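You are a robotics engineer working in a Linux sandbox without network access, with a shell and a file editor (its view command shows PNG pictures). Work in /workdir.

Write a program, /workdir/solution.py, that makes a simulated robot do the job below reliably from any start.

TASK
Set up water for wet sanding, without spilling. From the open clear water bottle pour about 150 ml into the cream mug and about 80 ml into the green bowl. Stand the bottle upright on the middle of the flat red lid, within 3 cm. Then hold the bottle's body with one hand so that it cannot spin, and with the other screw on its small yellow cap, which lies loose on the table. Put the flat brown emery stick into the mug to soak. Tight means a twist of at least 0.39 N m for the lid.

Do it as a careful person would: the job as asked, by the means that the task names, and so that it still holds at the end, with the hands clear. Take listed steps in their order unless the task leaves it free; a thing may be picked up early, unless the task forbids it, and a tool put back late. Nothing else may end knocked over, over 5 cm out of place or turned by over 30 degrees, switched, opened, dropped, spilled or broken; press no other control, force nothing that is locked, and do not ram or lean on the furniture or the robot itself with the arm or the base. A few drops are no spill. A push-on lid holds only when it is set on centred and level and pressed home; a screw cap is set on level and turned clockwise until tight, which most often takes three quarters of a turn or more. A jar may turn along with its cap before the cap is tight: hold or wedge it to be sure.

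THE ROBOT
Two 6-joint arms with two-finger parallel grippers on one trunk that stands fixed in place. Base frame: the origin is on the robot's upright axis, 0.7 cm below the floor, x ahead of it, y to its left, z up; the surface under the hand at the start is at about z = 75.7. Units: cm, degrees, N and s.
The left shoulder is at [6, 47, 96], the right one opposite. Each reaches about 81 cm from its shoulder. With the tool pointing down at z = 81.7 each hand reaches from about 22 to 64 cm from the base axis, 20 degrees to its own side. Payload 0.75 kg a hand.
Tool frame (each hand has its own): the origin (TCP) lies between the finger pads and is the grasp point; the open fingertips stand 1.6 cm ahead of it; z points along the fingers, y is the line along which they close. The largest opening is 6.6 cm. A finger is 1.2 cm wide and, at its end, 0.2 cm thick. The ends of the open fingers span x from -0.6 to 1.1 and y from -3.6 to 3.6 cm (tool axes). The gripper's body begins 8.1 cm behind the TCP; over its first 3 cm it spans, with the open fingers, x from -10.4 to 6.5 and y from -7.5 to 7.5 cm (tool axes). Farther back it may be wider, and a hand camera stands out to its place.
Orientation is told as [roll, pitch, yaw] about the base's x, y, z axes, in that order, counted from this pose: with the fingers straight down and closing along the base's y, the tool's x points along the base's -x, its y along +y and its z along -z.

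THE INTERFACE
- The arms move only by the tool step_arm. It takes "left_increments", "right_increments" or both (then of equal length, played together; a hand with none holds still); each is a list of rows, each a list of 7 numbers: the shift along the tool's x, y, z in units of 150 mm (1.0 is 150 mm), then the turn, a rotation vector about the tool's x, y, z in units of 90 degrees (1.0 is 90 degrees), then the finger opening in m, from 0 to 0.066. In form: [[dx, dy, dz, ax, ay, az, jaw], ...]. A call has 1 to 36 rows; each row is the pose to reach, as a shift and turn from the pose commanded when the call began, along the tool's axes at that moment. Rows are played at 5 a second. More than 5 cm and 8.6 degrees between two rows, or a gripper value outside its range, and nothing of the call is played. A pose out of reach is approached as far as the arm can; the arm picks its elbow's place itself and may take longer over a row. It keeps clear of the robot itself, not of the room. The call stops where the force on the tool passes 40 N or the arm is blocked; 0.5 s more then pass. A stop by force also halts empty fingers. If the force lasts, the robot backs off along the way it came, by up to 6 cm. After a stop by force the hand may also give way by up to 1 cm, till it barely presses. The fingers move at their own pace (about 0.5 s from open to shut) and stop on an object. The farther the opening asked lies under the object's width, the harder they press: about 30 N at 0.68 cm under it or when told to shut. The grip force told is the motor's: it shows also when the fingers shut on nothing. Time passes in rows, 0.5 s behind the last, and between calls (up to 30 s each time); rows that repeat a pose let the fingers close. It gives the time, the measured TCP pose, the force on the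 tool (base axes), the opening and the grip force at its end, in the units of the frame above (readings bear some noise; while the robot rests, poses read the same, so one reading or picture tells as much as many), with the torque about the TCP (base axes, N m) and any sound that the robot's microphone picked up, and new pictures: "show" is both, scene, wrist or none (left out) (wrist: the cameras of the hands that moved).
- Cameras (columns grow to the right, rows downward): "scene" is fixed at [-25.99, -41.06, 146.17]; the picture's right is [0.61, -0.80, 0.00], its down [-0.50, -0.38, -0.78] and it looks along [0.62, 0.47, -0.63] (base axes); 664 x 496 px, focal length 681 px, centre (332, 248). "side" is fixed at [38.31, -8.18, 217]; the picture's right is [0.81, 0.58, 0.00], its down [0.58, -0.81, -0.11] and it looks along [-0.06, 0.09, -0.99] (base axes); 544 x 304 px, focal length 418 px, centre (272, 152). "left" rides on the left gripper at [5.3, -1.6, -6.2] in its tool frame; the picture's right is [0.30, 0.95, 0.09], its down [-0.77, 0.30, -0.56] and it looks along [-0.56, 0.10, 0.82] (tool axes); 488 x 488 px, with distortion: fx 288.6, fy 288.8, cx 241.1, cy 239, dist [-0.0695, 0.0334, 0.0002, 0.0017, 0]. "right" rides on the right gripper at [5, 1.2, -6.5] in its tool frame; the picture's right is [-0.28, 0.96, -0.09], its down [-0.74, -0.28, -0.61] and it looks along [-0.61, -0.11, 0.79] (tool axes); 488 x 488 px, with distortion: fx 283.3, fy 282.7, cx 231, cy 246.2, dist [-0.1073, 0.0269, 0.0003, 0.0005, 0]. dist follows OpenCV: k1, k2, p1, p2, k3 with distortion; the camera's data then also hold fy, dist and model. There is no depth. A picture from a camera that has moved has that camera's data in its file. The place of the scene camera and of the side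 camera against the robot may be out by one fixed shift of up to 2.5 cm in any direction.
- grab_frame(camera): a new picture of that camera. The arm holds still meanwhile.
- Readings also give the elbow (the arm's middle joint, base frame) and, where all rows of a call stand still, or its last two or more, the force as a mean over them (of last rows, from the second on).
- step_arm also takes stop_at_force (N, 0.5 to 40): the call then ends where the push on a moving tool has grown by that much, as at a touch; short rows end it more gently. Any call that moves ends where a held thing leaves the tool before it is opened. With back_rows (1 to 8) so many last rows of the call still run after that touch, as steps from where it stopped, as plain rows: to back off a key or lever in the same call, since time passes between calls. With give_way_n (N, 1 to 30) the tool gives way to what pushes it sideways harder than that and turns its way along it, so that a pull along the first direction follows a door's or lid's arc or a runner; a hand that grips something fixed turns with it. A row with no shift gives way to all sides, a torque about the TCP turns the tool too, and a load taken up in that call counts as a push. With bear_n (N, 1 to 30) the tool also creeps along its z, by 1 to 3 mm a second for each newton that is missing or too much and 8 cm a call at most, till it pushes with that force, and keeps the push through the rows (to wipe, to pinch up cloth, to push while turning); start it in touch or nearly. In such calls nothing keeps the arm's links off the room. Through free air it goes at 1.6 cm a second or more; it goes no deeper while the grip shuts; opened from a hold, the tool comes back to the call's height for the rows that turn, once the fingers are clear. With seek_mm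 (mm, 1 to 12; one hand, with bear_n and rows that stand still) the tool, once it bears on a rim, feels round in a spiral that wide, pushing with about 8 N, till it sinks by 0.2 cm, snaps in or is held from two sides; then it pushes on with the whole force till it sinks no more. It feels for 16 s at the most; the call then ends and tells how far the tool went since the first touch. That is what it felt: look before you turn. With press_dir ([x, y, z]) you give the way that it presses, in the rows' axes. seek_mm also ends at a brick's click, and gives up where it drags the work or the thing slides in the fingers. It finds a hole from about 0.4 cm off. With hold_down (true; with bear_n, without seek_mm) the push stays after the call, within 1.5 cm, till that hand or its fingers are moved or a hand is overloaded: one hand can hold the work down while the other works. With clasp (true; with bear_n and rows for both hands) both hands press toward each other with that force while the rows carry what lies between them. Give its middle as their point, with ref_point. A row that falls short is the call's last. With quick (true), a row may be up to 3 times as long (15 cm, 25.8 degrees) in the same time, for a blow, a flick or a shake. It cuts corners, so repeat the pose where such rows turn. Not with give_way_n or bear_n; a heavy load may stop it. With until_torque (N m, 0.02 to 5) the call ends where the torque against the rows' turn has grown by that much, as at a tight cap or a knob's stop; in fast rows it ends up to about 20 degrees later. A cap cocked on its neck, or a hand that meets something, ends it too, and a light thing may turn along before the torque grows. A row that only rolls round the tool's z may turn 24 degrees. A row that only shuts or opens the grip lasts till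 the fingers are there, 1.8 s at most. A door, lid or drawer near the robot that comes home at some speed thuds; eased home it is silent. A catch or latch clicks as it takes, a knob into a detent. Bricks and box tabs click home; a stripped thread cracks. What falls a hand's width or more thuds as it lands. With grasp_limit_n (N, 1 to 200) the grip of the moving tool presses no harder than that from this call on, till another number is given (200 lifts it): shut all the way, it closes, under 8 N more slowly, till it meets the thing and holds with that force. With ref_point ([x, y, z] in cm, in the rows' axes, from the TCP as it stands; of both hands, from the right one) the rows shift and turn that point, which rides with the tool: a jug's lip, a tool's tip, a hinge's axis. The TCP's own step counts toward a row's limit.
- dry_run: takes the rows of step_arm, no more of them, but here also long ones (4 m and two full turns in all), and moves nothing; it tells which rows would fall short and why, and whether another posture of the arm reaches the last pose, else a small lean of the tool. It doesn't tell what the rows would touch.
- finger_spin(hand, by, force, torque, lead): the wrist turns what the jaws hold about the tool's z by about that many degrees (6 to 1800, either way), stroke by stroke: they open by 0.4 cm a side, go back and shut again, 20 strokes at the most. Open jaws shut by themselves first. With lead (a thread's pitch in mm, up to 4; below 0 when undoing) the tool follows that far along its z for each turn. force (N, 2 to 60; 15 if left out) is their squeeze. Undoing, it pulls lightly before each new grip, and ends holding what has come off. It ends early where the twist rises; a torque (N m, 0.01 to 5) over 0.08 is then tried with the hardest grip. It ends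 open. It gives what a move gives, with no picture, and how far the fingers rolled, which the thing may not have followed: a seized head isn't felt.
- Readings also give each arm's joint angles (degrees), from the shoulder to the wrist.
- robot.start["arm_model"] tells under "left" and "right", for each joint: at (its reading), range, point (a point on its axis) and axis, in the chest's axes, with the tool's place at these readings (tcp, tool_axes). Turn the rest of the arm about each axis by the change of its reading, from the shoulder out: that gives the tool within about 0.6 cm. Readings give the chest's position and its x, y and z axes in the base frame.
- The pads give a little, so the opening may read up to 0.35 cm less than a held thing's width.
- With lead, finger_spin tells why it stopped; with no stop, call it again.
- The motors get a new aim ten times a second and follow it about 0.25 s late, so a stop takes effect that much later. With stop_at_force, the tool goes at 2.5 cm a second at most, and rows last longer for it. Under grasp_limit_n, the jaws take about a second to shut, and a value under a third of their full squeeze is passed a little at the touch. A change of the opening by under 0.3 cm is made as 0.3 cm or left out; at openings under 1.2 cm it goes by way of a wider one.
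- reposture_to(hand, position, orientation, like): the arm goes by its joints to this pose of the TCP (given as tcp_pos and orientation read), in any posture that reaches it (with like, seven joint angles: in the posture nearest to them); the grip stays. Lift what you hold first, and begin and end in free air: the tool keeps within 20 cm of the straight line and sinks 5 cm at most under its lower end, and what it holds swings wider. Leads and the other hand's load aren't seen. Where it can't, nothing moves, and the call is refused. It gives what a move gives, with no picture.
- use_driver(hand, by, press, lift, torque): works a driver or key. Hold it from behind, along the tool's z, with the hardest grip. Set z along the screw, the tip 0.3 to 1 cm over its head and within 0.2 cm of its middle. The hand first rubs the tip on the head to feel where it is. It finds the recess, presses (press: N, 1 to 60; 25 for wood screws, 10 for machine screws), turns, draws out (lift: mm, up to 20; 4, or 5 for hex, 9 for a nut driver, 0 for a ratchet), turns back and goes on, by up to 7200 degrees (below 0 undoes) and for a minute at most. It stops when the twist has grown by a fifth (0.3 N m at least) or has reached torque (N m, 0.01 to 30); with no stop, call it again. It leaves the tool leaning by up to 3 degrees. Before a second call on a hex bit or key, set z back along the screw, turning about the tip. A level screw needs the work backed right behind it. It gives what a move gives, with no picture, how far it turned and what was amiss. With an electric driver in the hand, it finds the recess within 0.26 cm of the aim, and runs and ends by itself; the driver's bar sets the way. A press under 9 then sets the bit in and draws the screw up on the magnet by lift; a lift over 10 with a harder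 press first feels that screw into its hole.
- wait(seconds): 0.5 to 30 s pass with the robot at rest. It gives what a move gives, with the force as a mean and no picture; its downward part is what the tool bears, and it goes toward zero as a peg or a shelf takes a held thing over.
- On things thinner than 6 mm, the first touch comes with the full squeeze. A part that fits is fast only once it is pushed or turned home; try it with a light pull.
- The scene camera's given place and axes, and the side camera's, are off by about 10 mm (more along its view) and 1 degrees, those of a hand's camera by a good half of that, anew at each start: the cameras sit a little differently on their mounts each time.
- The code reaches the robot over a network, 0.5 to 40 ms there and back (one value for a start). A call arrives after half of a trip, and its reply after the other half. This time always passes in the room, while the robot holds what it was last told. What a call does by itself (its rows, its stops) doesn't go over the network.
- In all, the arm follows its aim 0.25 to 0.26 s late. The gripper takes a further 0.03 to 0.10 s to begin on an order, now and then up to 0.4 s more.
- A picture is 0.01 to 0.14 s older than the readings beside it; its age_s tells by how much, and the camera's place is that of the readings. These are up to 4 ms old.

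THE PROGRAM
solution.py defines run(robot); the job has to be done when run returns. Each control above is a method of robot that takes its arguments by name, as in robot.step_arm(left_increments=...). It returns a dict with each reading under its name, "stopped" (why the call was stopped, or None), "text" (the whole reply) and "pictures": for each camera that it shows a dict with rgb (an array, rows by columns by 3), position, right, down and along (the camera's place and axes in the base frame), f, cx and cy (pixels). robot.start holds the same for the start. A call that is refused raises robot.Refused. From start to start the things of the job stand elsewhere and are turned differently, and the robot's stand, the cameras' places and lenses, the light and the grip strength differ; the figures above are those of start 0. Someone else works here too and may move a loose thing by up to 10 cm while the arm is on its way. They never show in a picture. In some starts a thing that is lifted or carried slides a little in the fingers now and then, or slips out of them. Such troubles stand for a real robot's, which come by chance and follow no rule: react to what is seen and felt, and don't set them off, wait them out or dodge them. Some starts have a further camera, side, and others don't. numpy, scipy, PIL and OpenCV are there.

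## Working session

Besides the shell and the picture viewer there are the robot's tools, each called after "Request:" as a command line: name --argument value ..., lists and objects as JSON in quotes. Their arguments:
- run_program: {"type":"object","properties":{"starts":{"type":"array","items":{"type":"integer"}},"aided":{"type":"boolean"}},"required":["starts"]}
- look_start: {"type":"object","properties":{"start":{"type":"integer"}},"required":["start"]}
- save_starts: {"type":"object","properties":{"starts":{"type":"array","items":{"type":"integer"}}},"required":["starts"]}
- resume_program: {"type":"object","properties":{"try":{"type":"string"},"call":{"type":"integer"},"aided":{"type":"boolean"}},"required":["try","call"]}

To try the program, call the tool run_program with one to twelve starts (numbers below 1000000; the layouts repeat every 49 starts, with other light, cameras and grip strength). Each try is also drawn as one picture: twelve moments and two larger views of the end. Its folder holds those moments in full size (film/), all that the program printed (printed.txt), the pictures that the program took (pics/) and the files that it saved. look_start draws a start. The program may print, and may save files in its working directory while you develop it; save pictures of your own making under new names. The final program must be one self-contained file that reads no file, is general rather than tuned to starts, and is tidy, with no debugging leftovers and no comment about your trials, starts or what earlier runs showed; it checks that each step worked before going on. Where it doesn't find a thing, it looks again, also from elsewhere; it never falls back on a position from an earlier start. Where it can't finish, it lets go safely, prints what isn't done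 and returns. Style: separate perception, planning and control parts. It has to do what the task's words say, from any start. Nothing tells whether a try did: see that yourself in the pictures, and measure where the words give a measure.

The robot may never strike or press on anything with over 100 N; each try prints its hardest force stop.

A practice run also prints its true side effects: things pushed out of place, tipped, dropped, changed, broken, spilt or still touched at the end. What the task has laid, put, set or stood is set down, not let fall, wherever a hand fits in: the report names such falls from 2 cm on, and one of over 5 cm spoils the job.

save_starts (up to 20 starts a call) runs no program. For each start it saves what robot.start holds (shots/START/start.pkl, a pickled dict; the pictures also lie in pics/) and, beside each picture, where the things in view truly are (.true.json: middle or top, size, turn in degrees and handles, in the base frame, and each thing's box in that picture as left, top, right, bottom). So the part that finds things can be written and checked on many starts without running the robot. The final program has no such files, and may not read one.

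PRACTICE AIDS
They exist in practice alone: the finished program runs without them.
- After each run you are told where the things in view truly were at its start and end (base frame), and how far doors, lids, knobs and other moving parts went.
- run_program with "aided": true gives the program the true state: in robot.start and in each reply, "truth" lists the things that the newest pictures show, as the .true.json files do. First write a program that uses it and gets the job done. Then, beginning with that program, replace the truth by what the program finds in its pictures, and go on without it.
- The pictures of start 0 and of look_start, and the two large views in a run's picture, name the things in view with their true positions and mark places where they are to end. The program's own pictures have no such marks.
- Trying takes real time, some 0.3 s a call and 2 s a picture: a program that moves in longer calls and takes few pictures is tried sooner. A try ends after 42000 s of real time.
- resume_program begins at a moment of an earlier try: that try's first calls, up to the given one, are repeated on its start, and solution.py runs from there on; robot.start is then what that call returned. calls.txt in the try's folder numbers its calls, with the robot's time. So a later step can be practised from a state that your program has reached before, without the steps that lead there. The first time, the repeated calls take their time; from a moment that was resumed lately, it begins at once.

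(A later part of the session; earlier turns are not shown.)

```bash
cd /workdir/dev; sed -n 1060,1520p sol.py
```

```text
        crowding = np.exp(-np.maximum(np.minimum(gaps, self.clutter_gaps(centres) - radii + 0.5), 0)).sum(axis=-1)
        return gaps.min(axis=-1), crowding, tool


def choose(limb, room, tools, costs=0.0):
    """The best of many short paths of the tool (paths by poses), which have costs of their own.

    With the open bottle the wrist can neither flip nor unwind, so it keeps to one range of postures.
    """
    bends = [-1] if limb.load == "bottle" else [-1, 1]
    joints = np.concatenate([limb.solve(tools, bend) for bend in bends])
    costs = np.tile(np.broadcast_to(costs, len(tools)), len(bends))
    if limb.load == "bottle":
        costs = np.where(np.abs(joints[:, 0, 3] + joints[:, 0, 5]) < 150, costs, np.inf)
    swing = np.abs(np.diff(joints, axis=1)).max(axis=(1, 2), initial=0)
    awkward = limb.strain(joints) + 3 * ramp(np.abs(joints[..., 4]), 28, 5) ** 2
    costs = costs + awkward.max(axis=1) + (swing / 60) ** 4 + np.abs(joints[:, 0] - limb.joints).max(axis=1) / 300
    order = [i for i in np.argsort(costs) if costs[i] < 40]
    best = Plan()
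    for first in range(0, len(order), 100):
        some = order[first:first + 100]
        if costs[some[0]] > best.cost:
            break
        clearance, crowding, _ = room.rate(limb, joints[some])
        totals = np.where(clearance.min(axis=1) > 0, costs[some] + 2 * crowding.max(axis=1), np.inf)
        i = some[totals.argmin()]
        best = cheapest([best, Plan(totals.min(), limb.side, i % len(tools), tools[i % len(tools)], joints[i])])
    return best


def waypoints(limb, goal, scattered):
    """Postures that a route may pass: above its ends, drawn back from them, and some scattered around those."""
    ends, nodes = np.array([limb.joints, goal]), []
    tools = limb.world.tool(limb.side, ends)
    if limb.load == "bottle":
        tools = [pose(tool[:3, 3], turn_onto((tool @ inv(limb.grip))[:3, 2], EZ) @ tool[:3, :3]) for tool in tools]
    between = np.concatenate([tools[:1], straight(*tools, 15, 50)])
    for bend in set(np.sign(ends[:, 4])):
        nodes += list(limb.solve(shifted(between[:, None], np.outer([4, 10, 18], EZ)), bend).reshape(-1, 6))
    for end, wrist in itertools.product(ends, ends[:, 3:]):
        nodes += [np.r_[end[0], drawn, wrist] for drawn in (end[1:3] + [-25, 15], (-35, 115), (-15, 140))]
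    nodes = np.array(nodes)[limb.kinematics.margin(np.array(nodes)) > 2]
    dice = np.random.default_rng(scattered)
    around = np.vstack([dice.choice(ends, scattered), dice.choice(nodes, scattered)])
    around = around + dice.normal(size=around.shape) * [8, 10, 14, 25, 20, 25]
    return np.vstack([ends, nodes, around[limb.kinematics.margin(around) > 2]])


def route(limb, room, goal):
    """Corners of a clear way through joint space, on which the bottle tips no further than at its ends."""
    ends = np.array([limb.joints, goal])

    def rate(joints):
        clearance, crowding, tool = room.rate(limb, joints)
        lean = 1 - (tool @ inv(limb.grip))[:, 2, 2] if limb.load == "bottle" else 0 * crowding
        return clearance, crowding, lean

    def tolls(joints, margin):
        clearance, crowding, lean = rate(joints)
        from_ends = np.abs(joints[:, None] - ends)[..., :3].max(axis=2)
        needed = np.minimum((end_clearance - 0.3 + 0.05 * margin * from_ends).min(axis=1), margin)
        return np.where((clearance < needed) | (lean > max(0.2, *end_lean + 0.02)), np.inf, 15 * crowding + 8 * lean)

    end_clearance, _, end_lean = rate(ends)
    for scattered, margin in ((0, 4.0), (20, 3.0), (30, 1.8), (60, 0.7)):
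        nodes = waypoints(limb, goal, scattered)
        corners = shortest_way(nodes[tolls(nodes, margin) < np.inf], partial(tolls, margin=margin))
        if corners is not None:
            return corners
    raise Failed(f"no clear way for the {limb.side} arm")


def shortest_way(nodes, tolls):
    """The cheapest way from the first posture to the second; a piece's tolls are reckoned once it looks good."""
    lengths = np.abs((nodes[:, None] - nodes) * [1, 1, 1, 0.5, 0.5, 0.4]).max(axis=2)
    costs, checked = lengths + 8.0, set()
    while len(checked) < 1500:
        total, after = dijkstra(costs, indices=1, return_predecessors=True)
        if np.isinf(total[0]):
            break
        way = [0]
        while way[-1] != 1:
            way.append(after[way[-1]])
        edges = {tuple(sorted(edge)) for edge in zip(way, way[1:])} - checked
        if not edges:
            return nodes[way]
        checked |= edges
        for a, b in edges:
            joints = np.linspace(nodes[a], nodes[b], int(lengths[a, b] / 1.5) + 2)
            costs[a, b] = costs[b, a] = costs[a, b] + tolls(joints).sum()
    return None


# ---------------------------------------------------------------- planning: grasps, views and the moves of each step

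def pinch(along, pitch, roll):
    """A grip by the fingertips, whose lowest corner stays just over the table."""
    axes = tool_axes(180, pitch, roll)
    height = 0.05 + 0.55 * np.sin(np.radians(pitch)) + 0.7 * abs(np.cos(np.radians(pitch)))
    return pose([along, 0, height] - 1.1 * axes[:, 2], axes)


GRIPS = {"bottle": [pose(10 * EZ, tool_axes(0, pitch)) for pitch in (15, 24)],
         "cap": [pinch(0, pitch, 180) for pitch in (45, 56, 70, 90, 110, 128)],
         "stick": [pinch(*choice) for choice in itertools.product((5.5, 3), (42, 55, 72, 90, 108, 128), (0, 180))]}
STEADYING_GRIPS = [pose(10.6 * EZ, tool_axes(0, pitch)) for pitch in (0, 7, 14, 20)]
SCREWING_GRIP = shifted(pinch(0, 90, 180), 0.1 * EZ)
STROKE = 60
WIDTHS = {"bottle": 5.8, "cap": 2.9, "stick": 1.7}
OPENINGS = {"bottle": OPEN, "cap": 4.6, "stick": 3.6}
YAWS = np.arange(0, 360, 10)

# The lip's way as the bottle tips: tilt, distance short of the vessel's middle, height over the table.
LIP_WAYS = {"mug": np.array([[52, 3.5, 18.4], [64, 1.2, 14.2], [72, 0.5, 12.0], [82, 0.5, 11.4], [95, 0.5, 11.5]]),
            "bowl": np.array([[58, 4.0, 16.6], [70, 2.5, 12.2], [80, 1.0, 8.2], [88, 1.0, 7.6], [101, 1.0, 7.4]])}


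def way_to_grip(name, grip):
    """Three poses of the tool in the thing's frame: to look from, to go in from, and the grip itself.

    The open fingers barely span the bottle, so they come down over its shoulder, which centres it.
    """
    if name == "bottle":
        return shifted(grip, [[-6, 0, 17 - grip[2, 3]], [0, 0, 17 - grip[2, 3]], [0, 0, 0]])
    return grip @ pose(np.outer([-9, -3, 0], EZ))


def plan_approach(limb, name, grips, stands, costs=0.0):
    """The hand's way to a thing, or away from it, for the best of some stands and grips (costs: stands by grips)."""
    yaws = np.zeros(1) if SHAPES[name].long else YAWS
    ways = spun(EZ, yaws)[:, None] @ np.array([way_to_grip(name, grip) for grip in grips])[:, None]
    tools = np.array(stands)[:, None, None, None] @ ways
    costs = np.broadcast_to(np.asarray(costs)[..., None], tools.shape[:3]).ravel()
    bare = limb.supposing(opening=OPENINGS[name], cargo=NO_BALLS)
    return choose(bare, Room(limb.world, [name]), tools.reshape(-1, 3, 4, 4), costs)


def after_grasp(limb, name, grip, joints):
    return limb.supposing(joints=joints, opening=WIDTHS[name]).hold(name, grip)


def plan_grasp(limb, name, use):
    """The approach that best serves a use of the thing; the plan's index tells its grip."""
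    plans = []
    for index, grip in enumerate(GRIPS[name]):
        plan = plan_approach(limb.supposing(load=name), name, [grip], [limb.world.stand(name)])
        if plan.side:
            cost = plan.cost + use(after_grasp(limb, name, grip, plan.joints[0])).cost
            plans.append(plan._replace(cost=cost, index=index))
    return cheapest(plans)


def use_costs(limb, name, use):
    """What a use of a thing would cost this arm in each of the grips."""
    return np.array([use(after_grasp(limb, name, grip, PARKED * [1, 1, 1, 1, -1, 1])).cost for grip in GRIPS[name]])


def free_stands(world, name):
    """Stands on bare cloth for a thing, as near to both shoulders as can be."""
    room = Room(world, [name])
    yaws = np.arange(0, 360, 30) if SHAPES[name].long else np.zeros(1)
    stands = pose(world.free_spots[:, None], turn(EZ, yaws))
    length = BLOCKS[name][0] * np.outer(np.linspace(-1, 1, 9), EX)
    points = carry(stands, length)
    gaps = np.minimum(room.gaps(points), room.clutter_gaps(points)).min(axis=2) - sum(BLOCKS[name][1:3])
    reach = np.max([norm(world.free_spots - arm.shoulder, axis=1) for arm in world.kinematics.values()], axis=0)
    chosen = []
    for i in np.argsort(reach - 2 * np.minimum(gaps.max(axis=1), 4)):
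        if gaps[i].max() > 2 and all(norm(world.free_spots[i] - world.free_spots[k]) > 3.5 for k in chosen):
            chosen.append(i)
    return stands[chosen[:24]][gaps[chosen[:24]] > 2]


def relay(takers, name, use, stands):
    """A use for whoever has the thing: to set it on a stand from which a taker can pick it up for the real use."""
    later = [use_costs(taker, name, use) for taker in takers]
    costs = [[min(plan_approach(taker.supposing(load=name), name, GRIPS[name], [stand], cost).cost
                  for taker, cost in zip(takers, later))] for stand in stands]
    return lambda limb: plan_approach(limb, name, [limb.grip], stands, costs) if costs else Plan()


def plan_taking(limbs, name, use):
    """The grasp that serves a use, or else one from which the thing can be set down and gripped anew."""
    plan = cheapest(plan_grasp(limb, name, use) for limb in limbs)
    if plan.side:
        return plan
    passing = relay(limbs, name, use, free_stands(limbs[0].world, name))
    return cheapest(plan_grasp(limb, name, passing) for limb in limbs)


def plan_view(limb, target, distances, elevations, other=None, subject=None, unlike=(), taste=None):
    """A posture, unlike some earlier ones, in which the hand camera sees a point; `taste` prices the view's angles."""
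    world = limb.world
    distance, azimuth, elevation, roll = combinations(distances, YAWS[::2], elevations, YAWS[::4])
    axes = tool_axes(azimuth, elevation, roll)
    aim = [0.55 * MIRROR[limb.side], -0.55, 1] if limb.load == "bottle" else [0, -0.3, 1]
    eyes = pose(target - axes[..., 2] * distance[:, None], axes)
    tools = eyes @ inv(world.mount(limb.side) @ pose(axes=turn_onto(EZ, aim)))
    sight = np.linspace(eyes[:, :3, 3], target + EZ, 14, axis=1)[:, 1:]
    carried = [arm.load for arm in (limb, other) if arm]
    costs = 15 * ramp(Room(world, carried + [subject], other).gaps(sight).min(axis=1), 2.5, 0) * bool(subject)
    costs = costs + 0.15 * (distance - distances[0]) + 0.1 * np.abs(elevation - elevations[0])
    if taste:
        costs = costs + taste(azimuth, elevation)
    for joints in unlike:
        apart = small_vector(inv(world.tool(limb.side, joints)) @ tools)
        costs = costs + 6 * np.exp(-norm(apart[:, :3], axis=1) / 15) + 6 * np.exp(-norm(apart[:, 3:], axis=1) / 50)
    if limb.load == "bottle":
        costs = np.where((tools @ inv(limb.grip))[:, 2, 2] > 0.55, costs, np.inf)
    return choose(limb, Room(world, carried, other), tools[:, None], costs)


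def tipped_bottle(world, vessel, toward, spin, tilts):
    """Frames of the bottle as it tips toward an azimuth over a vessel; `spin` turns it about its own axis."""
    way = LIP_WAYS[vessel]
    short, height = (np.interp(tilts, way[:, 0], way[:, k]) for k in (1, 2))
    lips = pose(np.stack([-short, 0 * short, height], axis=-1), turn(EY, tilts))
    return (pose(world.foot(vessel), turn(EZ, toward)) @ lips
            @ pose([-LIP_RADIUS, 0, -BOTTLE_HEIGHT], turn(EZ, spin)))


POUR_CHOICES = combinations(YAWS, [spin for spin in range(-110, 111, 10) if abs(spin) > 20])


def plan_watching(limb, vessel, toward, pourer=None):
    """A view into a vessel from before or beside the bottle, past the other arm in all its pouring postures."""
    def taste(azimuth, elevation):
        aside = np.abs((azimuth - toward) % 360 - 180)
        return np.interp(aside, (40, 90, 120), (0, 4, 40)) + 6 * ramp(elevation, 52, 39)

    mouth = limb.world.foot(vessel) + BLOCKS[vessel][3] * EZ
    elevations = (56, 62, 50, 44, 39) if vessel == "mug" else (56, 50, 44, 37, 30)
    return plan_view(limb, mouth, (22, 26, 31, 37, 44, 52, 62, 73, 85), elevations, pourer, vessel, taste=taste)


def pouring(limbs, vessel):
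    """The use of the bottle for pouring, in a direction that lets the other hand watch."""
    toward, spin = POUR_CHOICES
    costs = {}
    for watcher in limbs:
        watcher = watcher.supposing(world=watcher.world.supposing("bottle", 0, 0)).hold(None, None)
        views = [min(plan_watching(watcher, vessel, azimuth).cost, 80) for azimuth in YAWS[::2]]
        costs[OTHER[watcher.side]] = np.interp(toward, YAWS[::2], views, period=360) / 2 + 2 * ramp(abs(spin), 80, 30)

    def plan_pour(limb):
        bottles = tipped_bottle(limb.world, vessel, toward[:, None], spin[:, None], LIP_WAYS[vessel][:, 0])
        return choose(limb, Room(limb.world, ["bottle"]), bottles @ limb.grip, costs[limb.side])

    return plan_pour


def bottle_stand(world):
    """The bottle goes on the lid's middle, a little toward an arm that would barely reach its cap or its body."""
    lid = world.stand("lid")
    near, far = sorted((carry(inv(lid), arm.shoulder) * [1, 1, 0] for arm in world.kinematics.values()), key=norm)
    toward = unit(near) * ramp(norm(near), 49, 54) + unit(far) * ramp(norm(far), 73, 78)
    return lid @ pose(toward * [2.1, 0.5, 0] + LID_HEIGHT * EZ)


def plan_standing(limb):
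    return plan_approach(limb, "bottle", [limb.grip], [bottle_stand(limb.world)])


def plan_capping(limb, other=None):
    """The hand comes down on the neck, at first leaning back to spare its reach, with its camera looking under the cap.

    If the other hand holds the bottle, a stroke of screwing follows.
    """
    neck = limb.world.foot("bottle") + CAP_SEAT * EZ
    back = unit((limb.kinematics.shoulder - neck) * [1, 1, 0])
    way = pose(neck + np.outer([3.4, 2, 0], EZ), turn(np.cross(EZ, back), np.array([9, 2, 0])))
    tools = way @ spun(EZ, YAWS)[:, None] @ limb.grip
    if other:
        tools = np.concatenate([tools, tools[:, 2:] @ spun(EZ, np.array([0.5, 1.1]) * STROKE)], axis=1)
    slant = angle_between((limb.grip @ limb.world.mount(limb.side))[:3, 3], EZ)
    room = Room(limb.world, ["cap", "bottle"], other)
    return choose(limb.supposing(opening=OPENINGS["cap"]), room, tools, np.interp(slant, (20, 27, 50), (40, 4, 0)))


def plan_side_view(limb, capper):
    """A level view of the neck, across that of the hand which holds the cap."""
    neck = limb.world.foot("bottle") + CAP_SEAT * EZ
    closing = heading(capper.tool[-1, :3, 1])
    return plan_view(limb, neck, (17, 21, 26, 34, 45, 58, 72), (2, 8, 15), capper,
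                     taste=lambda azimuth, _: 6 * np.abs(np.sin(np.radians(azimuth - closing))))


def plan_screwing(limb, holder):
    return plan_capping(limb.supposing(grip=SCREWING_GRIP), holder)


def plan_steadying(limb, other):
    """How one hand holds the standing bottle, counting what it costs the other to turn the cap."""
    plans = [plan_approach(limb, "bottle", [grip], [limb.world.stand("bottle")]) for grip in STEADYING_GRIPS]
    return cheapest(plan._replace(cost=plan.cost + plan_screwing(other, limb.supposing(joints=plan.joints[2])).cost)
                    for plan in plans if plan.side)


def plan_offering(limb):
    """The bottle is held out toward the other arm."""
    shoulder = limb.world.kinematics[OTHER[limb.side]].shoulder
    stands = [pose(shoulder + [ahead, -34 * MIRROR[limb.side], up]) for ahead in (24, 29) for up in (-15, -11)]
    return plan_approach(limb, "bottle", [limb.grip], stands)


def plan_soaking(limb):
    """The stick goes into the mug with its abrasive end first, leaning nearly as it will rest; the hand draws back."""
    yaw, lean = combinations(YAWS, [-26, -20, -14, 14, 20, 26])
    ends = np.array([[0.3, 0, 13.0], [0.6, 0, 7.0], [1.8, 0, 1.5]]) * np.c_[np.sign(lean), lean * 0, lean**0][:, None]
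    sticks = pose(ends, turn(EY, -90 - lean)[:, None]) @ pose([8, 0, -0.5])
    tools = pose(limb.world.foot("mug"), turn(EZ, yaw))[:, None] @ sticks @ limb.grip
    tools = np.concatenate([tools, tools[:, 2:] @ pose(-4 * EZ)], axis=1)
    bare = limb.supposing(opening=OPENINGS["stick"], cargo=NO_BALLS)
    return choose(bare, Room(limb.world, ["stick"]), tools, 0.15 * abs(abs(lean) - 23))


# ---------------------------------------------------------------- control: one arm

class Stopped(Failed):
    """A move ended early."""


class Link:
    """The robot, with its newest readings."""

    def __init__(self, robot):
        self.robot, self.readings = robot, robot.start

    def call(self, name, **arguments):
        try:
            reply = getattr(self.robot, name)(**arguments)
        except self.robot.Refused as refusal:
            raise Failed(f"the robot refused {name}: {refusal}")
        if "left_tcp_pos" in reply:
            self.readings = reply
        return reply


class Arm(Limb):
    """Moves an arm, making up for the friction and the sag of its soft joints."""

    def __init__(self, side, world, link):
        super().__init__(side, world)
        self.link, self.other = link, None
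        self.read()
        self.jaw, self.senses = min(self.opening, OPEN), np.zeros(6)
        self.aim, self.command = self.joints, self.joints + self.lead(self.joints)

    def lead(self, joints):
        """How far the command has to lie ahead of the joints, given the senses in which they last turned."""
        droop = self.droop(joints)
        friction = [0.1, 0.4 + 0.45 * abs(droop), 0.35, 0.12, 0.24, 0.1]
        return self.senses * friction - [0, droop, 0.35, 0, 0, 0]

    def read(self):
        self.joints, self.opening = read_joints(self.link.readings, self.side), self.reading("opening")

    def reading(self, name):
        return self.link.readings[f"{self.side}_{name}"]

    def call(self, name, **arguments):
        reply = self.link.call(name, **arguments)
        self.read()
        self.other.read()
        if "commanded pose is now the measured" in reply["text"]:
            self.command = self.aim = self.joints
        return reply

    def step(self, moves, **options):
        """Play rows, given as shifts and turns from the commanded pose."""
        rows = np.c_[moves / np.repeat([15, 90], 3), np.full(len(moves), self.jaw / 100)]
        return self.call("step_arm", **{self.side + "_increments": rows.round(6).tolist()}, **options)

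    def play(self, path, free=True):
        """Go through joint readings, one to a row. In free air, what is left over corrects later commands."""
        commands = [self.command]
        for wanted in path:
            moving = np.abs(wanted - self.aim) > 0.04
            self.senses = np.where(moving, np.sign(wanted - self.aim), self.senses)
            self.aim = np.where(moving, wanted, self.aim)
            command = self.aim + self.lead(wanted)
            rows = int(self.efforts(np.array([commands[-1], command]), 4.7, 8.2)[0]) + 1
            commands += list(np.linspace(commands[-1], command, rows + 1)[1:])
        commands = commands[1:] + commands[-1:]
        for part in np.array_split(commands, -(-len(commands) // 36)):
            moves = small_vector(inv(self.kinematics.forward(self.command)) @ self.kinematics.forward(part))
            self.command = part[-1]
            stopped = self.step(moves)["stopped"]
            if stopped:
                self.command = self.aim = self.joints
                raise Stopped(stopped)
        if free:
            miss = self.joints - self.aim
            miss = miss - np.clip(0.35 * miss, -0.15, 0.15)
            self.command, self.aim = self.command + miss, self.aim + miss

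    def efforts(self, path, shift, spin):
        """How many rows each piece of a joint path takes, at so many cm and degrees to the row."""
        tools = self.kinematics.forward(path)
        moves = small_vector(inv(tools[:-1]) @ tools[1:])
        swings = np.abs(np.diff(path, axis=0)).max(axis=1)
        return np.max([norm(moves[:, :3], axis=1) / shift, norm(moves[:, 3:], axis=1) / spin, swings / 12], axis=0)

    def glide(self, corners, pace, free=True):
        """Go through the corners of a joint path at `pace` cm a row, starting and ending gently."""
        path = np.vstack([np.linspace(a, b, 12) for a, b in zip(corners, corners[1:])])
        done = np.r_[0, np.cumsum(self.efforts(path, pace, min(3 * pace, 7)))]
        rows = np.arange(int(done[-1]) + 3)
        speeds = np.minimum(np.minimum(rows, rows[::-1]) + 1, 3)
        times = np.cumsum(speeds) / speeds.sum() * done[-1]
        self.play(np.stack([np.interp(times, done, angles) for angles in path.T], axis=1), free)

    def follow(self, tools):
        """Joint readings for poses of the tool, in the arm's present posture."""
        path = self.solve(tools, self.bend)
        if self.kinematics.margin(path).min() < 0 or np.abs(np.diff(path, axis=0, prepend=[self.joints])).max() > 60:
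            raise Failed(f"a move is out of the {self.side} arm's reach")
        return path

    def line(self, *tools, pace=1.5, free=True):
        self.glide(self.follow(through([self.tool, self.tool, *tools], 1.0, 3.0)), pace, free)

    def settle(self, tool, within=0.12):
        for _ in range(3):
            if norm(self.tool[:3, 3] - tool[:3, 3]) > within:
                self.line(tool)

    def travel(self, goal):
        """Go to a posture by a clear way."""
        for attempt in range(4):
            if np.abs(self.joints - goal).max() < (6 if attempt else 1):
                return
            corners = route(self, Room(self.world, [self.load, self.other.load], self.other), goal)
            try:
                self.glide(corners, (2.0 if self.load else 3.2) / (1 + attempt))
            except Stopped:
                if self.load and not self.grips_something():
                    raise
        if np.abs(self.joints - goal).max() > 6:
            raise Failed(f"the {self.side} arm is held up on its way")

    def park(self):
        if np.abs(self.joints - PARKED)[:3].max() > 4:
            self.travel(np.r_[PARKED[:3], np.clip(self.joints[3:], [-170, -40, -170], [170, 40, 170])])

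    def roll(self, degrees, per_row, **options):
        """Turn the last joint alone. Tells whether the torque asked for ended the turn."""
        angles = np.linspace(0, degrees, int(abs(degrees) / per_row) + 2)[1:]
        change = np.eye(6)[5] * MIRROR[self.side] * degrees
        self.command, self.aim = self.command + change, self.aim + change
        stopped = self.step(np.outer(angles, np.eye(6)[5]), **options)["stopped"]
        return "torque" in (stopped or "")

    def set_jaw(self, opening, rows=3, **options):
        self.jaw = opening
        self.step(np.zeros((rows, 6)), **options)

    def grips_something(self):
        return abs(self.opening - WIDTHS[self.load]) < 0.9
```

```bash
cd /workdir/dev; sed -n 1520,1994p sol.py
```

```text
# ---------------------------------------------------------------- control: looking and handling

# The bottle's thin wall bears no harder grip.
SQUEEZES = {"bottle": 22, "cap": 24, "stick": 20}


class Worker:
    """Both arms and all cameras: finds things, picks them up and sets them down."""

    def __init__(self, robot):
        self.link = Link(robot)
        self.world = World({side: Kinematics(side, robot.start) for side in MIRROR})
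        self.arms = {side: Arm(side, self.world, self.link) for side in MIRROR}
        for side, arm in self.arms.items():
            arm.other = self.arms[OTHER[side]]
        self.fixed = [source for source in robot.start["pictures"] if source not in MIRROR]
        self.sure_of = None

    def snap(self, *sources):
        for picture in self.world.slack:
            picture.tints.clear()
        replies = [(source, self.link.call("grab_frame", camera=source)) for source in sources]
        return [self.world.develop(source, reply["pictures"][source], self.link.readings) for source, reply in replies]

    def pictures(self, *sources):
        """New pictures, in which what another hand carries is left out."""
        pictures = self.snap(*sources)
        for picture, arm in itertools.product(pictures, self.arms.values()):
            if arm.load and arm.side != picture.source:
                picture.hide(carry(arm.held, OUTLINES[arm.load]), 2)
        return pictures

    def survey(self):
        """Look over the table from above with both hands until every thing is found."""
        world, start = self.world, self.link.readings
        pictures = [world.develop(source, data, start) for source, data in start["pictures"].items()]
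        world.build(pictures)
        for spread in (10, 25, 45):
            middle = np.median([world.foot(name) for name in world.places] or [[38, 0, NOMINAL_TABLE]], axis=0)
            for arm in self.arms.values():
                arm.other.park()
                seen_from = []
                for across in np.linspace(spread, -spread, 5):
                    target = middle + across * EY
                    plan = plan_view(arm, target, (42, 52, 65), (60, 72, 48, 38), arm.other, unlike=seen_from)
                    if plan.side:
                        arm.travel(plan.joints[0])
                        seen_from.append(arm.joints)
                        pictures += self.pictures(arm.side)
            arm.park()
            pictures += self.pictures(*self.fixed)
            world.build(pictures)
            if len(world.places) == len(SHAPES):
                break
        else:
            raise Failed("not found: " + ", ".join(set(SHAPES) - set(world.places)))
        for name in ("mug", "stick"):
            world.find_handle(name, pictures)
        world.learn_cloth(pictures)
        world.map_table(pictures)

    def glance(self, arm, name, fixed=True):
        """Update the world by new pictures. Tells whether this hand's camera shows the thing."""
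        world = self.world
        pictures = self.pictures(arm.side, *(self.fixed if fixed else ()))
        if arm.load:
            seen = seen_in_hand(pictures[0], arm.load, arm.held)
            arm.hold(arm.load, arm.grip if seen is None else inv(seen) @ arm.tool)
        world.put(name, *world.places[name].where)
        shown = False
        for thing in sorted(set(world.places) - {arm.load, arm.other.load}):
            before = world.places[thing]
            found = world.observe(thing, pictures, within=12)
            shown |= thing == name and any(sighting.picture is pictures[0] for sighting in found)
            if world.places[thing] is not before and thing in world.handles:
                world.find_handle(thing, pictures)
        world.adjust()
        return shown

    def find(self, name):
        """Look for a thing around its last place, from ever farther off, until a hand camera shows it."""
        world, pictures, seen_from = self.world, [], []
        for distance in (28, 32, 40, 50, 55, 60):
            plan = cheapest(plan_view(arm, world.frame(name)[:3, 3], (distance, distance + 10), (65, 80, 50, 36),
                                      arm.other, name, [q for side, q in seen_from if side == arm.side])
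                            for arm in self.arms.values() if arm.jaw > 0)
            if plan.side:
                self.arms[plan.side].travel(plan.joints[0])
                seen_from.append((plan.side, plan.joints[0]))
                pictures += self.pictures(plan.side)
            found = world.observe(name, pictures + self.pictures(*self.fixed), within=distance / 2, needed=0.7)
            if any(sighting.picture.source in MIRROR for sighting in found):
                break
        if not found:
            raise Failed(f"the {name} is not to be seen")
        self.sure_of = name
        world.adjust()
        if name in world.handles:
            world.find_handle(name, pictures)

    def locate(self, arm, name):
        if not self.glance(arm, name):
            self.find(name)

    def look_around(self, arm, point, subject):
        """Pictures of a point from two sides."""
        pictures = []
        for _ in range(2):
            plan = plan_view(arm, point, (20, 27, 35), (25, 40), arm.other, subject, [p.joints for p in pictures])
            if plan.side:
                arm.travel(plan.joints[0])
            pictures += self.pictures(arm.side)
        return pictures

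    def reach(self, arm, name, plan, opening):
        """Bring the open fingers round a thing, guided by the hand camera. Tells whether it was still there."""
        world, way = self.world, inv(self.world.stand(name)) @ plan.tools
        if abs(arm.opening - opening) > 0.3:
            arm.set_jaw(opening, 1)
        arm.travel(plan.joints[0])
        for stage in (0, 1):
            shown = self.glance(arm, name, fixed=stage == 0) or stage == 1 or self.sure_of == name
            near, grip = world.stand(name) @ way[1:3]
            if not shown or norm(small_vector(inv(grip) @ plan.tools[2]) / np.repeat([1, 5], 3)) > 1.3:
                arm.line(plan.tools[0])
                self.find(name)
                return False
            arm.line(near, pace=1.0)
        self.sure_of = None
        arm.settle(near, 0.2)
        arm.line(grip, pace=0.5)
        arm.settle(grip, 0.2)
        return True

    def grasp(self, arm, name):
        arm.set_jaw(0, 5, grasp_limit_n=SQUEEZES[name])
        grip = inv(self.world.stand(name)) @ arm.tool
        if not SHAPES[name].long:
            grip = spun(EZ, 90 - heading(grip[:3, 1])) @ grip
        arm.hold(name, shifted(grip, -grip[1, 3] * EY))

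    def let_go(self, arm, plan=None):
        """Open the fingers and draw back the way they came."""
        way = plan.tools if plan else way_to_grip(arm.load, arm.grip)
        look, near = arm.tool @ inv(way[2]) @ way[:2]
        arm.set_jaw(OPENINGS.get(arm.load) or min(arm.opening + 1.5, OPEN))
        arm.hold(None, None)
        arm.line(near, pace=0.6)
        arm.line(look)

    def pick_up(self, name, plan):
        arm = self.arms[plan.side]
        arm.other.park()
        if not self.reach(arm, name, plan, OPENINGS[name]):
            return
        self.grasp(arm, name)
        if arm.grips_something():
            arm.line(shifted(arm.tool, 7 * EZ), pace=1.0)
        if not arm.grips_something():
            self.let_go(arm)
            self.find(name)

    def set_down(self, arm, plan):
        """Set the thing held on its stand and let go of it."""
        stand = plan.tools[2] @ inv(arm.grip)
        arm.other.park()
        arm.travel(plan.joints[1])
        arm.line(shifted(plan.tools[2], 1.2 * EZ), pace=1.0)
        arm.settle(shifted(plan.tools[2], 1.2 * EZ), 0.2)
        arm.line(shifted(plan.tools[2], -(0.8 if arm.load == "bottle" else 0.15) * EZ), pace=0.25, free=False)
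        height = stand[2, 3] - self.world.table_height
        self.world.put(arm.load, *arm.held[:2, 3], height * (height > 1), heading(stand[:3, 0]))
        if arm.load in self.world.handles:
            self.world.handles[arm.load] = heading(stand[:3, 0])
        self.let_go(arm)

    def take(self, name, use):
        """Get a thing into a hand that can make this use of it, setting it down for a new grip if need be."""
        arms = list(self.arms.values())
        for tries in range(8):
            holder = next((arm for arm in arms if arm.load == name), None)
            if holder:
                direct, plan = use(holder), Plan()
                if not direct.side or (tries < 3 and direct.cost > min(use_costs(holder.other, name, use)) + 5):
                    plan = relay(arms, name, use, free_stands(self.world, name))(holder)
                if plan.cost < direct.cost + 7 * (name != "bottle"):
                    self.set_down(holder, plan)
                elif direct.side:
                    return holder, direct
            else:
                plan = plan_taking(arms, name, use)
                if plan.side:
                    self.pick_up(name, plan)
            if not plan.side:
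                break
        raise Failed(f"the {name} could not be taken in a way that serves")

    def bring(self, name, use, target):
        """Carry a thing to where its use begins, and correct the plan by a look at it and at the target."""
        for _ in range(4):
            arm, plan = self.take(name, use)
            way = shifted(plan.tools @ inv(arm.grip), -self.world.foot(target))
            arm.other.park()
            arm.travel(plan.joints[0])
            self.locate(arm, target)
            tools = shifted(way, self.world.foot(target)) @ arm.grip
            if norm(tools[-1] - plan.tools[-1]) < 1.5:
                return arm, plan._replace(tools=tools)
        raise Failed(f"the {name} could not be brought to the {target}")

    def recover(self):
        """After a step went wrong, look for anything that has left the fingers."""
        for arm in self.arms.values():
            name = arm.load
            if name and not arm.grips_something():
                self.world.put(name, *arm.held[:2, 3], yaw=heading(arm.held[:3, 0]))
                arm.hold(None, None).set_jaw(OPEN)
                arm.line(shifted(arm.tool, 5 * EZ))
                self.find(name)

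    def retire(self):
        """Set down on bare cloth whatever is still held, and draw both arms back."""
        for arm in sorted(self.arms.values(), key=lambda arm: not arm.load):
            with suppress(*MISHAPS):
                if arm.load:
                    stands = [self.world.stand(arm.load), *free_stands(self.world, arm.load)]
                    plan = plan_approach(arm, arm.load, [arm.grip], stands)
                    if plan.side:
                        self.set_down(arm, plan)
            with suppress(*MISHAPS):
                arm.park()


# ---------------------------------------------------------------- control: the steps of the job

class Job(Worker):
    def __init__(self, robot):
        super().__init__(robot)
        self.poured, self.dry_tilt = dict.fromkeys(PORTIONS, 0.0), 66.0

    def make_room(self):
        """Lay the cap or the stick aside if the bottle, once on the lid, might keep the hands from it."""
        arms = list(self.arms.values())
        for name, use in (("cap", plan_capping), ("stick", plan_soaking)):
            later = self.world.supposing("bottle", *bottle_stand(self.world)[:2, 3], LID_HEIGHT, margin=0.5)
            takers = [arm.supposing(world=later) for arm in arms]
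            if not plan_taking(takers, name, use).side:
                aside = relay(takers, name, use, free_stands(self.world, name))
                if any(plan_grasp(arm, name, aside).side for arm in arms):
                    self.set_down(*self.take(name, aside))

    def pour(self, vessel):
        """One hand tips the bottle while the other hand's camera reads the level; a short portion is topped up."""
        world = self.world
        arm, plan = self.bring("bottle", pouring(self.arms.values(), vessel), vessel)
        watcher, planned = arm.other, world.foot(vessel)
        toward, spin = (choices[plan.index] for choices in POUR_CHOICES)
        view = plan_watching(watcher, vessel, toward, arm.supposing(joints=plan.joints))
        if not view.side:
            raise Failed(f"the free hand cannot look into the {vessel}")
        watcher.travel(view.joints[0])
        arm.line(plan.tools[0])
        if not self.glance(watcher, vessel, fixed=False) or norm(world.foot(vessel) - planned) > 2:
            raise Failed(f"the {vessel} is not where it was")
        gauge = Gauge(vessel, world.foot(vessel), world.newest[watcher.side], self.poured[vessel])
        for enough in (0.92, 0.9, 0.88, 0.85):
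            self.tip(arm, gauge, lambda tilts: tipped_bottle(world, vessel, toward, spin, tilts) @ arm.grip)
            arm.call("wait", seconds=2)
            self.poured[vessel] = np.median([self.measure(arm, gauge) for _ in range(3)])
            if self.poured[vessel] > enough * PORTIONS[vessel]:
                return
        raise Failed(f"the {vessel} got only about {self.poured[vessel]:.0f} ml")

    def measure(self, arm, gauge):
        """The vessel's content, by a new picture from the hand that does not hold the bottle."""
        picture = self.pictures(arm.other.side)[0]
        if not gauge.shows_vessel(picture):
            raise Failed(f"the {gauge.vessel} is no longer seen under the bottle")
        return gauge.read(picture)

    def tip(self, arm, gauge, tools_at):
        """Tip the bottle a little further with each picture, more slowly toward the end, and then back."""
        vessel = gauge.vessel
        first, last = LIP_WAYS[vessel][[0, -1], 0]
        tilt, readings = self.dry_tilt, [self.poured[vessel]]
        try:
            arm.line(*tools_at(np.linspace(first, tilt, 8)), pace=1.0)
            for _ in range(120):
                self.poured[vessel], flow = trend(readings)
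                missing = PORTIONS[vessel] - self.poured[vessel]
                if missing < AFTERFLOWS[vessel] * flow or tilt > last + 3:
                    break
                if flow > 2:
                    self.dry_tilt = tilt - 4
                wanted = np.clip(missing / 6, 4, 9)
                ml_per_degree = np.interp(tilt, (72, 80), (7, 20))
                tilt += np.clip(2 * wanted - flow, 0, wanted) / ml_per_degree
                arm.play(arm.follow(tools_at(np.array([tilt]))), free=False)
                readings.append(self.measure(arm, gauge))
        finally:
            arm.play(arm.follow(tools_at(np.linspace(tilt - 5, first, 8))))

    def on_lid(self):
        """Whether the bottle stands free, near the lid's middle and where it was meant to."""
        offsets = self.world.foot("bottle") - [self.world.foot("lid"), bottle_stand(self.world)[:3, 3]]
        held = any(arm.load == "bottle" for arm in self.arms.values())
        return not held and all(norm(offsets[:, :2], axis=1) < [2.7, 1.2])

    def stand_bottle(self):
        if self.on_lid():
            return
        arm, plan = self.bring("bottle", plan_standing, "lid")
        self.set_down(arm, plan)
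        self.locate(arm, "bottle")
        if not self.on_lid():
            raise Failed("the bottle stands off the lid's middle")

    def set_cap(self):
        """One hand sets the cap on the neck while the other looks on from the side."""
        world = self.world
        arm, plan = self.bring("cap", plan_capping, "bottle")
        view = plan_side_view(arm.other, arm.supposing(joints=plan.joints))
        if view.side:
            arm.other.travel(view.joints[0])
        self.dab(arm, plan.tools[1:])
        self.let_go(arm, plan)
        world.put("cap", *world.foot("bottle")[:2])
        with suppress(Failed):
            if is_seated(self.cap_offset(world.stand("bottle") @ pose(CAP_SEAT * EZ))):
                del world.places["cap"]
                world.shapes["bottle"] = CAPPED_BOTTLE
                return
        self.find("cap")
        raise Failed("the cap did not stay on the neck")

    def cap_offset(self, expected):
        return cap_on_neck(self.snap(*MIRROR), expected, self.world.stand("bottle"))

    def dab(self, arm, way):
        """Dab the cap on the neck, correcting the aim each time, until it sinks over the rim."""
        arm.line(way[0], shifted(way[1], 1.3 * EZ), pace=0.4)
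        way = shifted(way, arm.tool[:3, 3] - self.cap_offset(arm.held)[:3, 3] - way[1, :3, 3])
        for spot in [*circle(0, 0, 5), *circle(0.15, 0, 7)]:
            arm.line(shifted(way[0], spot), pace=0.5)
            arm.line(shifted(way[1], spot - 0.35 * EZ), pace=0.25, free=False)
            cap = self.cap_offset(arm.held)
            if is_seated(cap):
                return
            way = shifted(way, (spot - cap[:3, 3]) * [0.75, 0.75, 0])
        arm.line(way[0], pace=0.5)
        raise Failed("the cap does not sink over the neck")

    def screw_cap(self):
        """One hand holds the bottle where it stands while the other turns the cap."""
        hold = cheapest(plan_steadying(arm, arm.other) for arm in self.arms.values())
        if not hold.side or any(arm.load for arm in self.arms.values()):
            return self.screw_cap_aloft()
        holder = self.arms[hold.side]
        holder.other.park()
        if not self.reach(holder, "bottle", hold, OPEN):
            raise Failed("the bottle was not where it had been")
        try:
            holder.set_jaw(0, 5, grasp_limit_n=SQUEEZES["bottle"])
            self.turn_cap(holder)
        finally:
            self.let_go(holder, hold)
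        self.locate(holder, "bottle")

    def screw_cap_aloft(self):
        """Where only one hand reaches the lid, it holds the bottle out to the other."""
        holder, plan = self.take("bottle", plan_offering)
        holder.travel(plan.joints[2])
        grip, taken_from = holder.grip, self.world.places["bottle"]
        self.world.put("bottle", *holder.held[:3, 3] - self.world.table_height * EZ)
        try:
            self.turn_cap(holder.hold(None, None))
        finally:
            holder.hold("bottle", grip)
            self.world.places["bottle"] = taken_from

    def turn_cap(self, holder):
        spinner = holder.other
        plan = plan_screwing(spinner, holder)
        if abs(holder.opening - WIDTHS["bottle"]) > 0.9 or not plan.side:
            raise Failed("the bottle is not held well")
        self.sure_of = "bottle"
        if not self.reach(spinner, "bottle", plan, OPENINGS["cap"]):
            raise Failed("the cap was not seen on the bottle")
        try:
            self.tighten(spinner)
        finally:
            self.let_go(spinner, plan)
            spinner.park()

    def stroke(self, arm, seat, degrees, squeeze, torque):
        """Turn the cap once and take the open fingers back. Tells how far it went and whether the torque was met."""
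        arm.settle(seat, 0.25)
        arm.set_jaw(0, 4, grasp_limit_n=squeeze)
        if abs(arm.opening - WIDTHS["cap"]) > 0.4:
            raise Failed("the fingers missed the cap")
        before = arm.joints[5]
        met = arm.roll(degrees, abs(degrees) / 8, until_torque=torque)
        turned = (arm.joints[5] - before) * MIRROR[arm.side]
        arm.set_jaw(4.0, 2)
        arm.roll(-turned, 15)
        return turned, met

    def tighten(self, arm):
        """Run the cap down with a light grip, then twist it home with a firm one. If it binds early, back off first."""
        seat, total = arm.tool, 0.0
        for _ in range(20):
            turned, met = self.stroke(arm, shifted(seat, -min(total, 270) / 900 * EZ), STROKE, 15, 0.15)
            total += turned
            if met and total > 130:
                break
            if met:
                for _ in range(int(total / STROKE) + 2):
                    self.stroke(arm, seat, -STROKE, 20, 0.6)
                total = 0.0
        else:
            raise Failed("the cap does not run down its thread")
        if not any(self.stroke(arm, shifted(seat, -0.3 * EZ), 18, 45, torque)[1]
                   for torque in CAP_TORQUE * np.array([1, 1, 0.94, 0.88])):
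            raise Failed("the cap does not get tight")

    def soak_stick(self):
        arm, plan = self.bring("stick", plan_soaking, "mug")
        arm.other.park()
        arm.line(plan.tools[0])
        arm.line(*plan.tools[1:3], pace=0.8, free=False)
        if not arm.grips_something():
            raise Failed("the stick left the fingers")
        mug, yaw = self.world.foot("mug"), heading(arm.held[:3, 0])
        arm.set_jaw(OPENINGS["stick"], 5)
        arm.hold(None, None).line(plan.tools[3], pace=0.8)
        arm.set_jaw(OPEN)
        self.world.put("stick", *mug[:2], 15.0, yaw)
        self.world.handles["stick"] = yaw
        if not shows_stick(self.look_around(arm, mug + 12 * EZ, "stick"), mug):
            self.world.put("stick", *mug[:2])
            self.find("stick")
            raise Failed("the stick does not stand in the mug")

    def attempt(self, step):
        """Do a step, trying again if it goes wrong."""
        for tries_left in range(4, -1, -1):
            try:
                return step()
            except MISHAPS:
                with suppress(*MISHAPS):
                    self.recover()
                if not tries_left:
                    raise


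def run(robot):
    job = Job(robot)
    steps = [("find the things", job.survey),
             ("make room", job.make_room),
             ("pour into the mug", partial(job.pour, "mug")),
             ("pour into the bowl", partial(job.pour, "bowl")),
             ("stand the bottle on the lid", job.stand_bottle),
             ("set the cap on", job.set_cap),
             ("screw the cap tight", job.screw_cap),
             ("leave the bottle on the lid's middle", job.stand_bottle),
             ("put the stick into the mug", job.soak_stick)]
    try:
        while steps:
            job.attempt(steps[0][1])
            del steps[0]
        print("Done: about {mug:.0f} ml in the mug and {bowl:.0f} ml in the bowl.".format(**job.poured))
    except MISHAPS as failure:
        print(f"Not done: {', '.join(name for name, _ in steps)} ({failure}).")
    job.retire()
```

```bash
cd /workdir/dev; cp sol.py /workdir/solution.py; cp sol.py sol032.py; cd /workdir; python3 -c "import solution; print('ok')"; grep -n "open(\|pickle\|truth\|imwrite\|np.save\|np.load" solution.py; wc solution.py
```

```text
ok
 1994 11347 98408 solution.py
```

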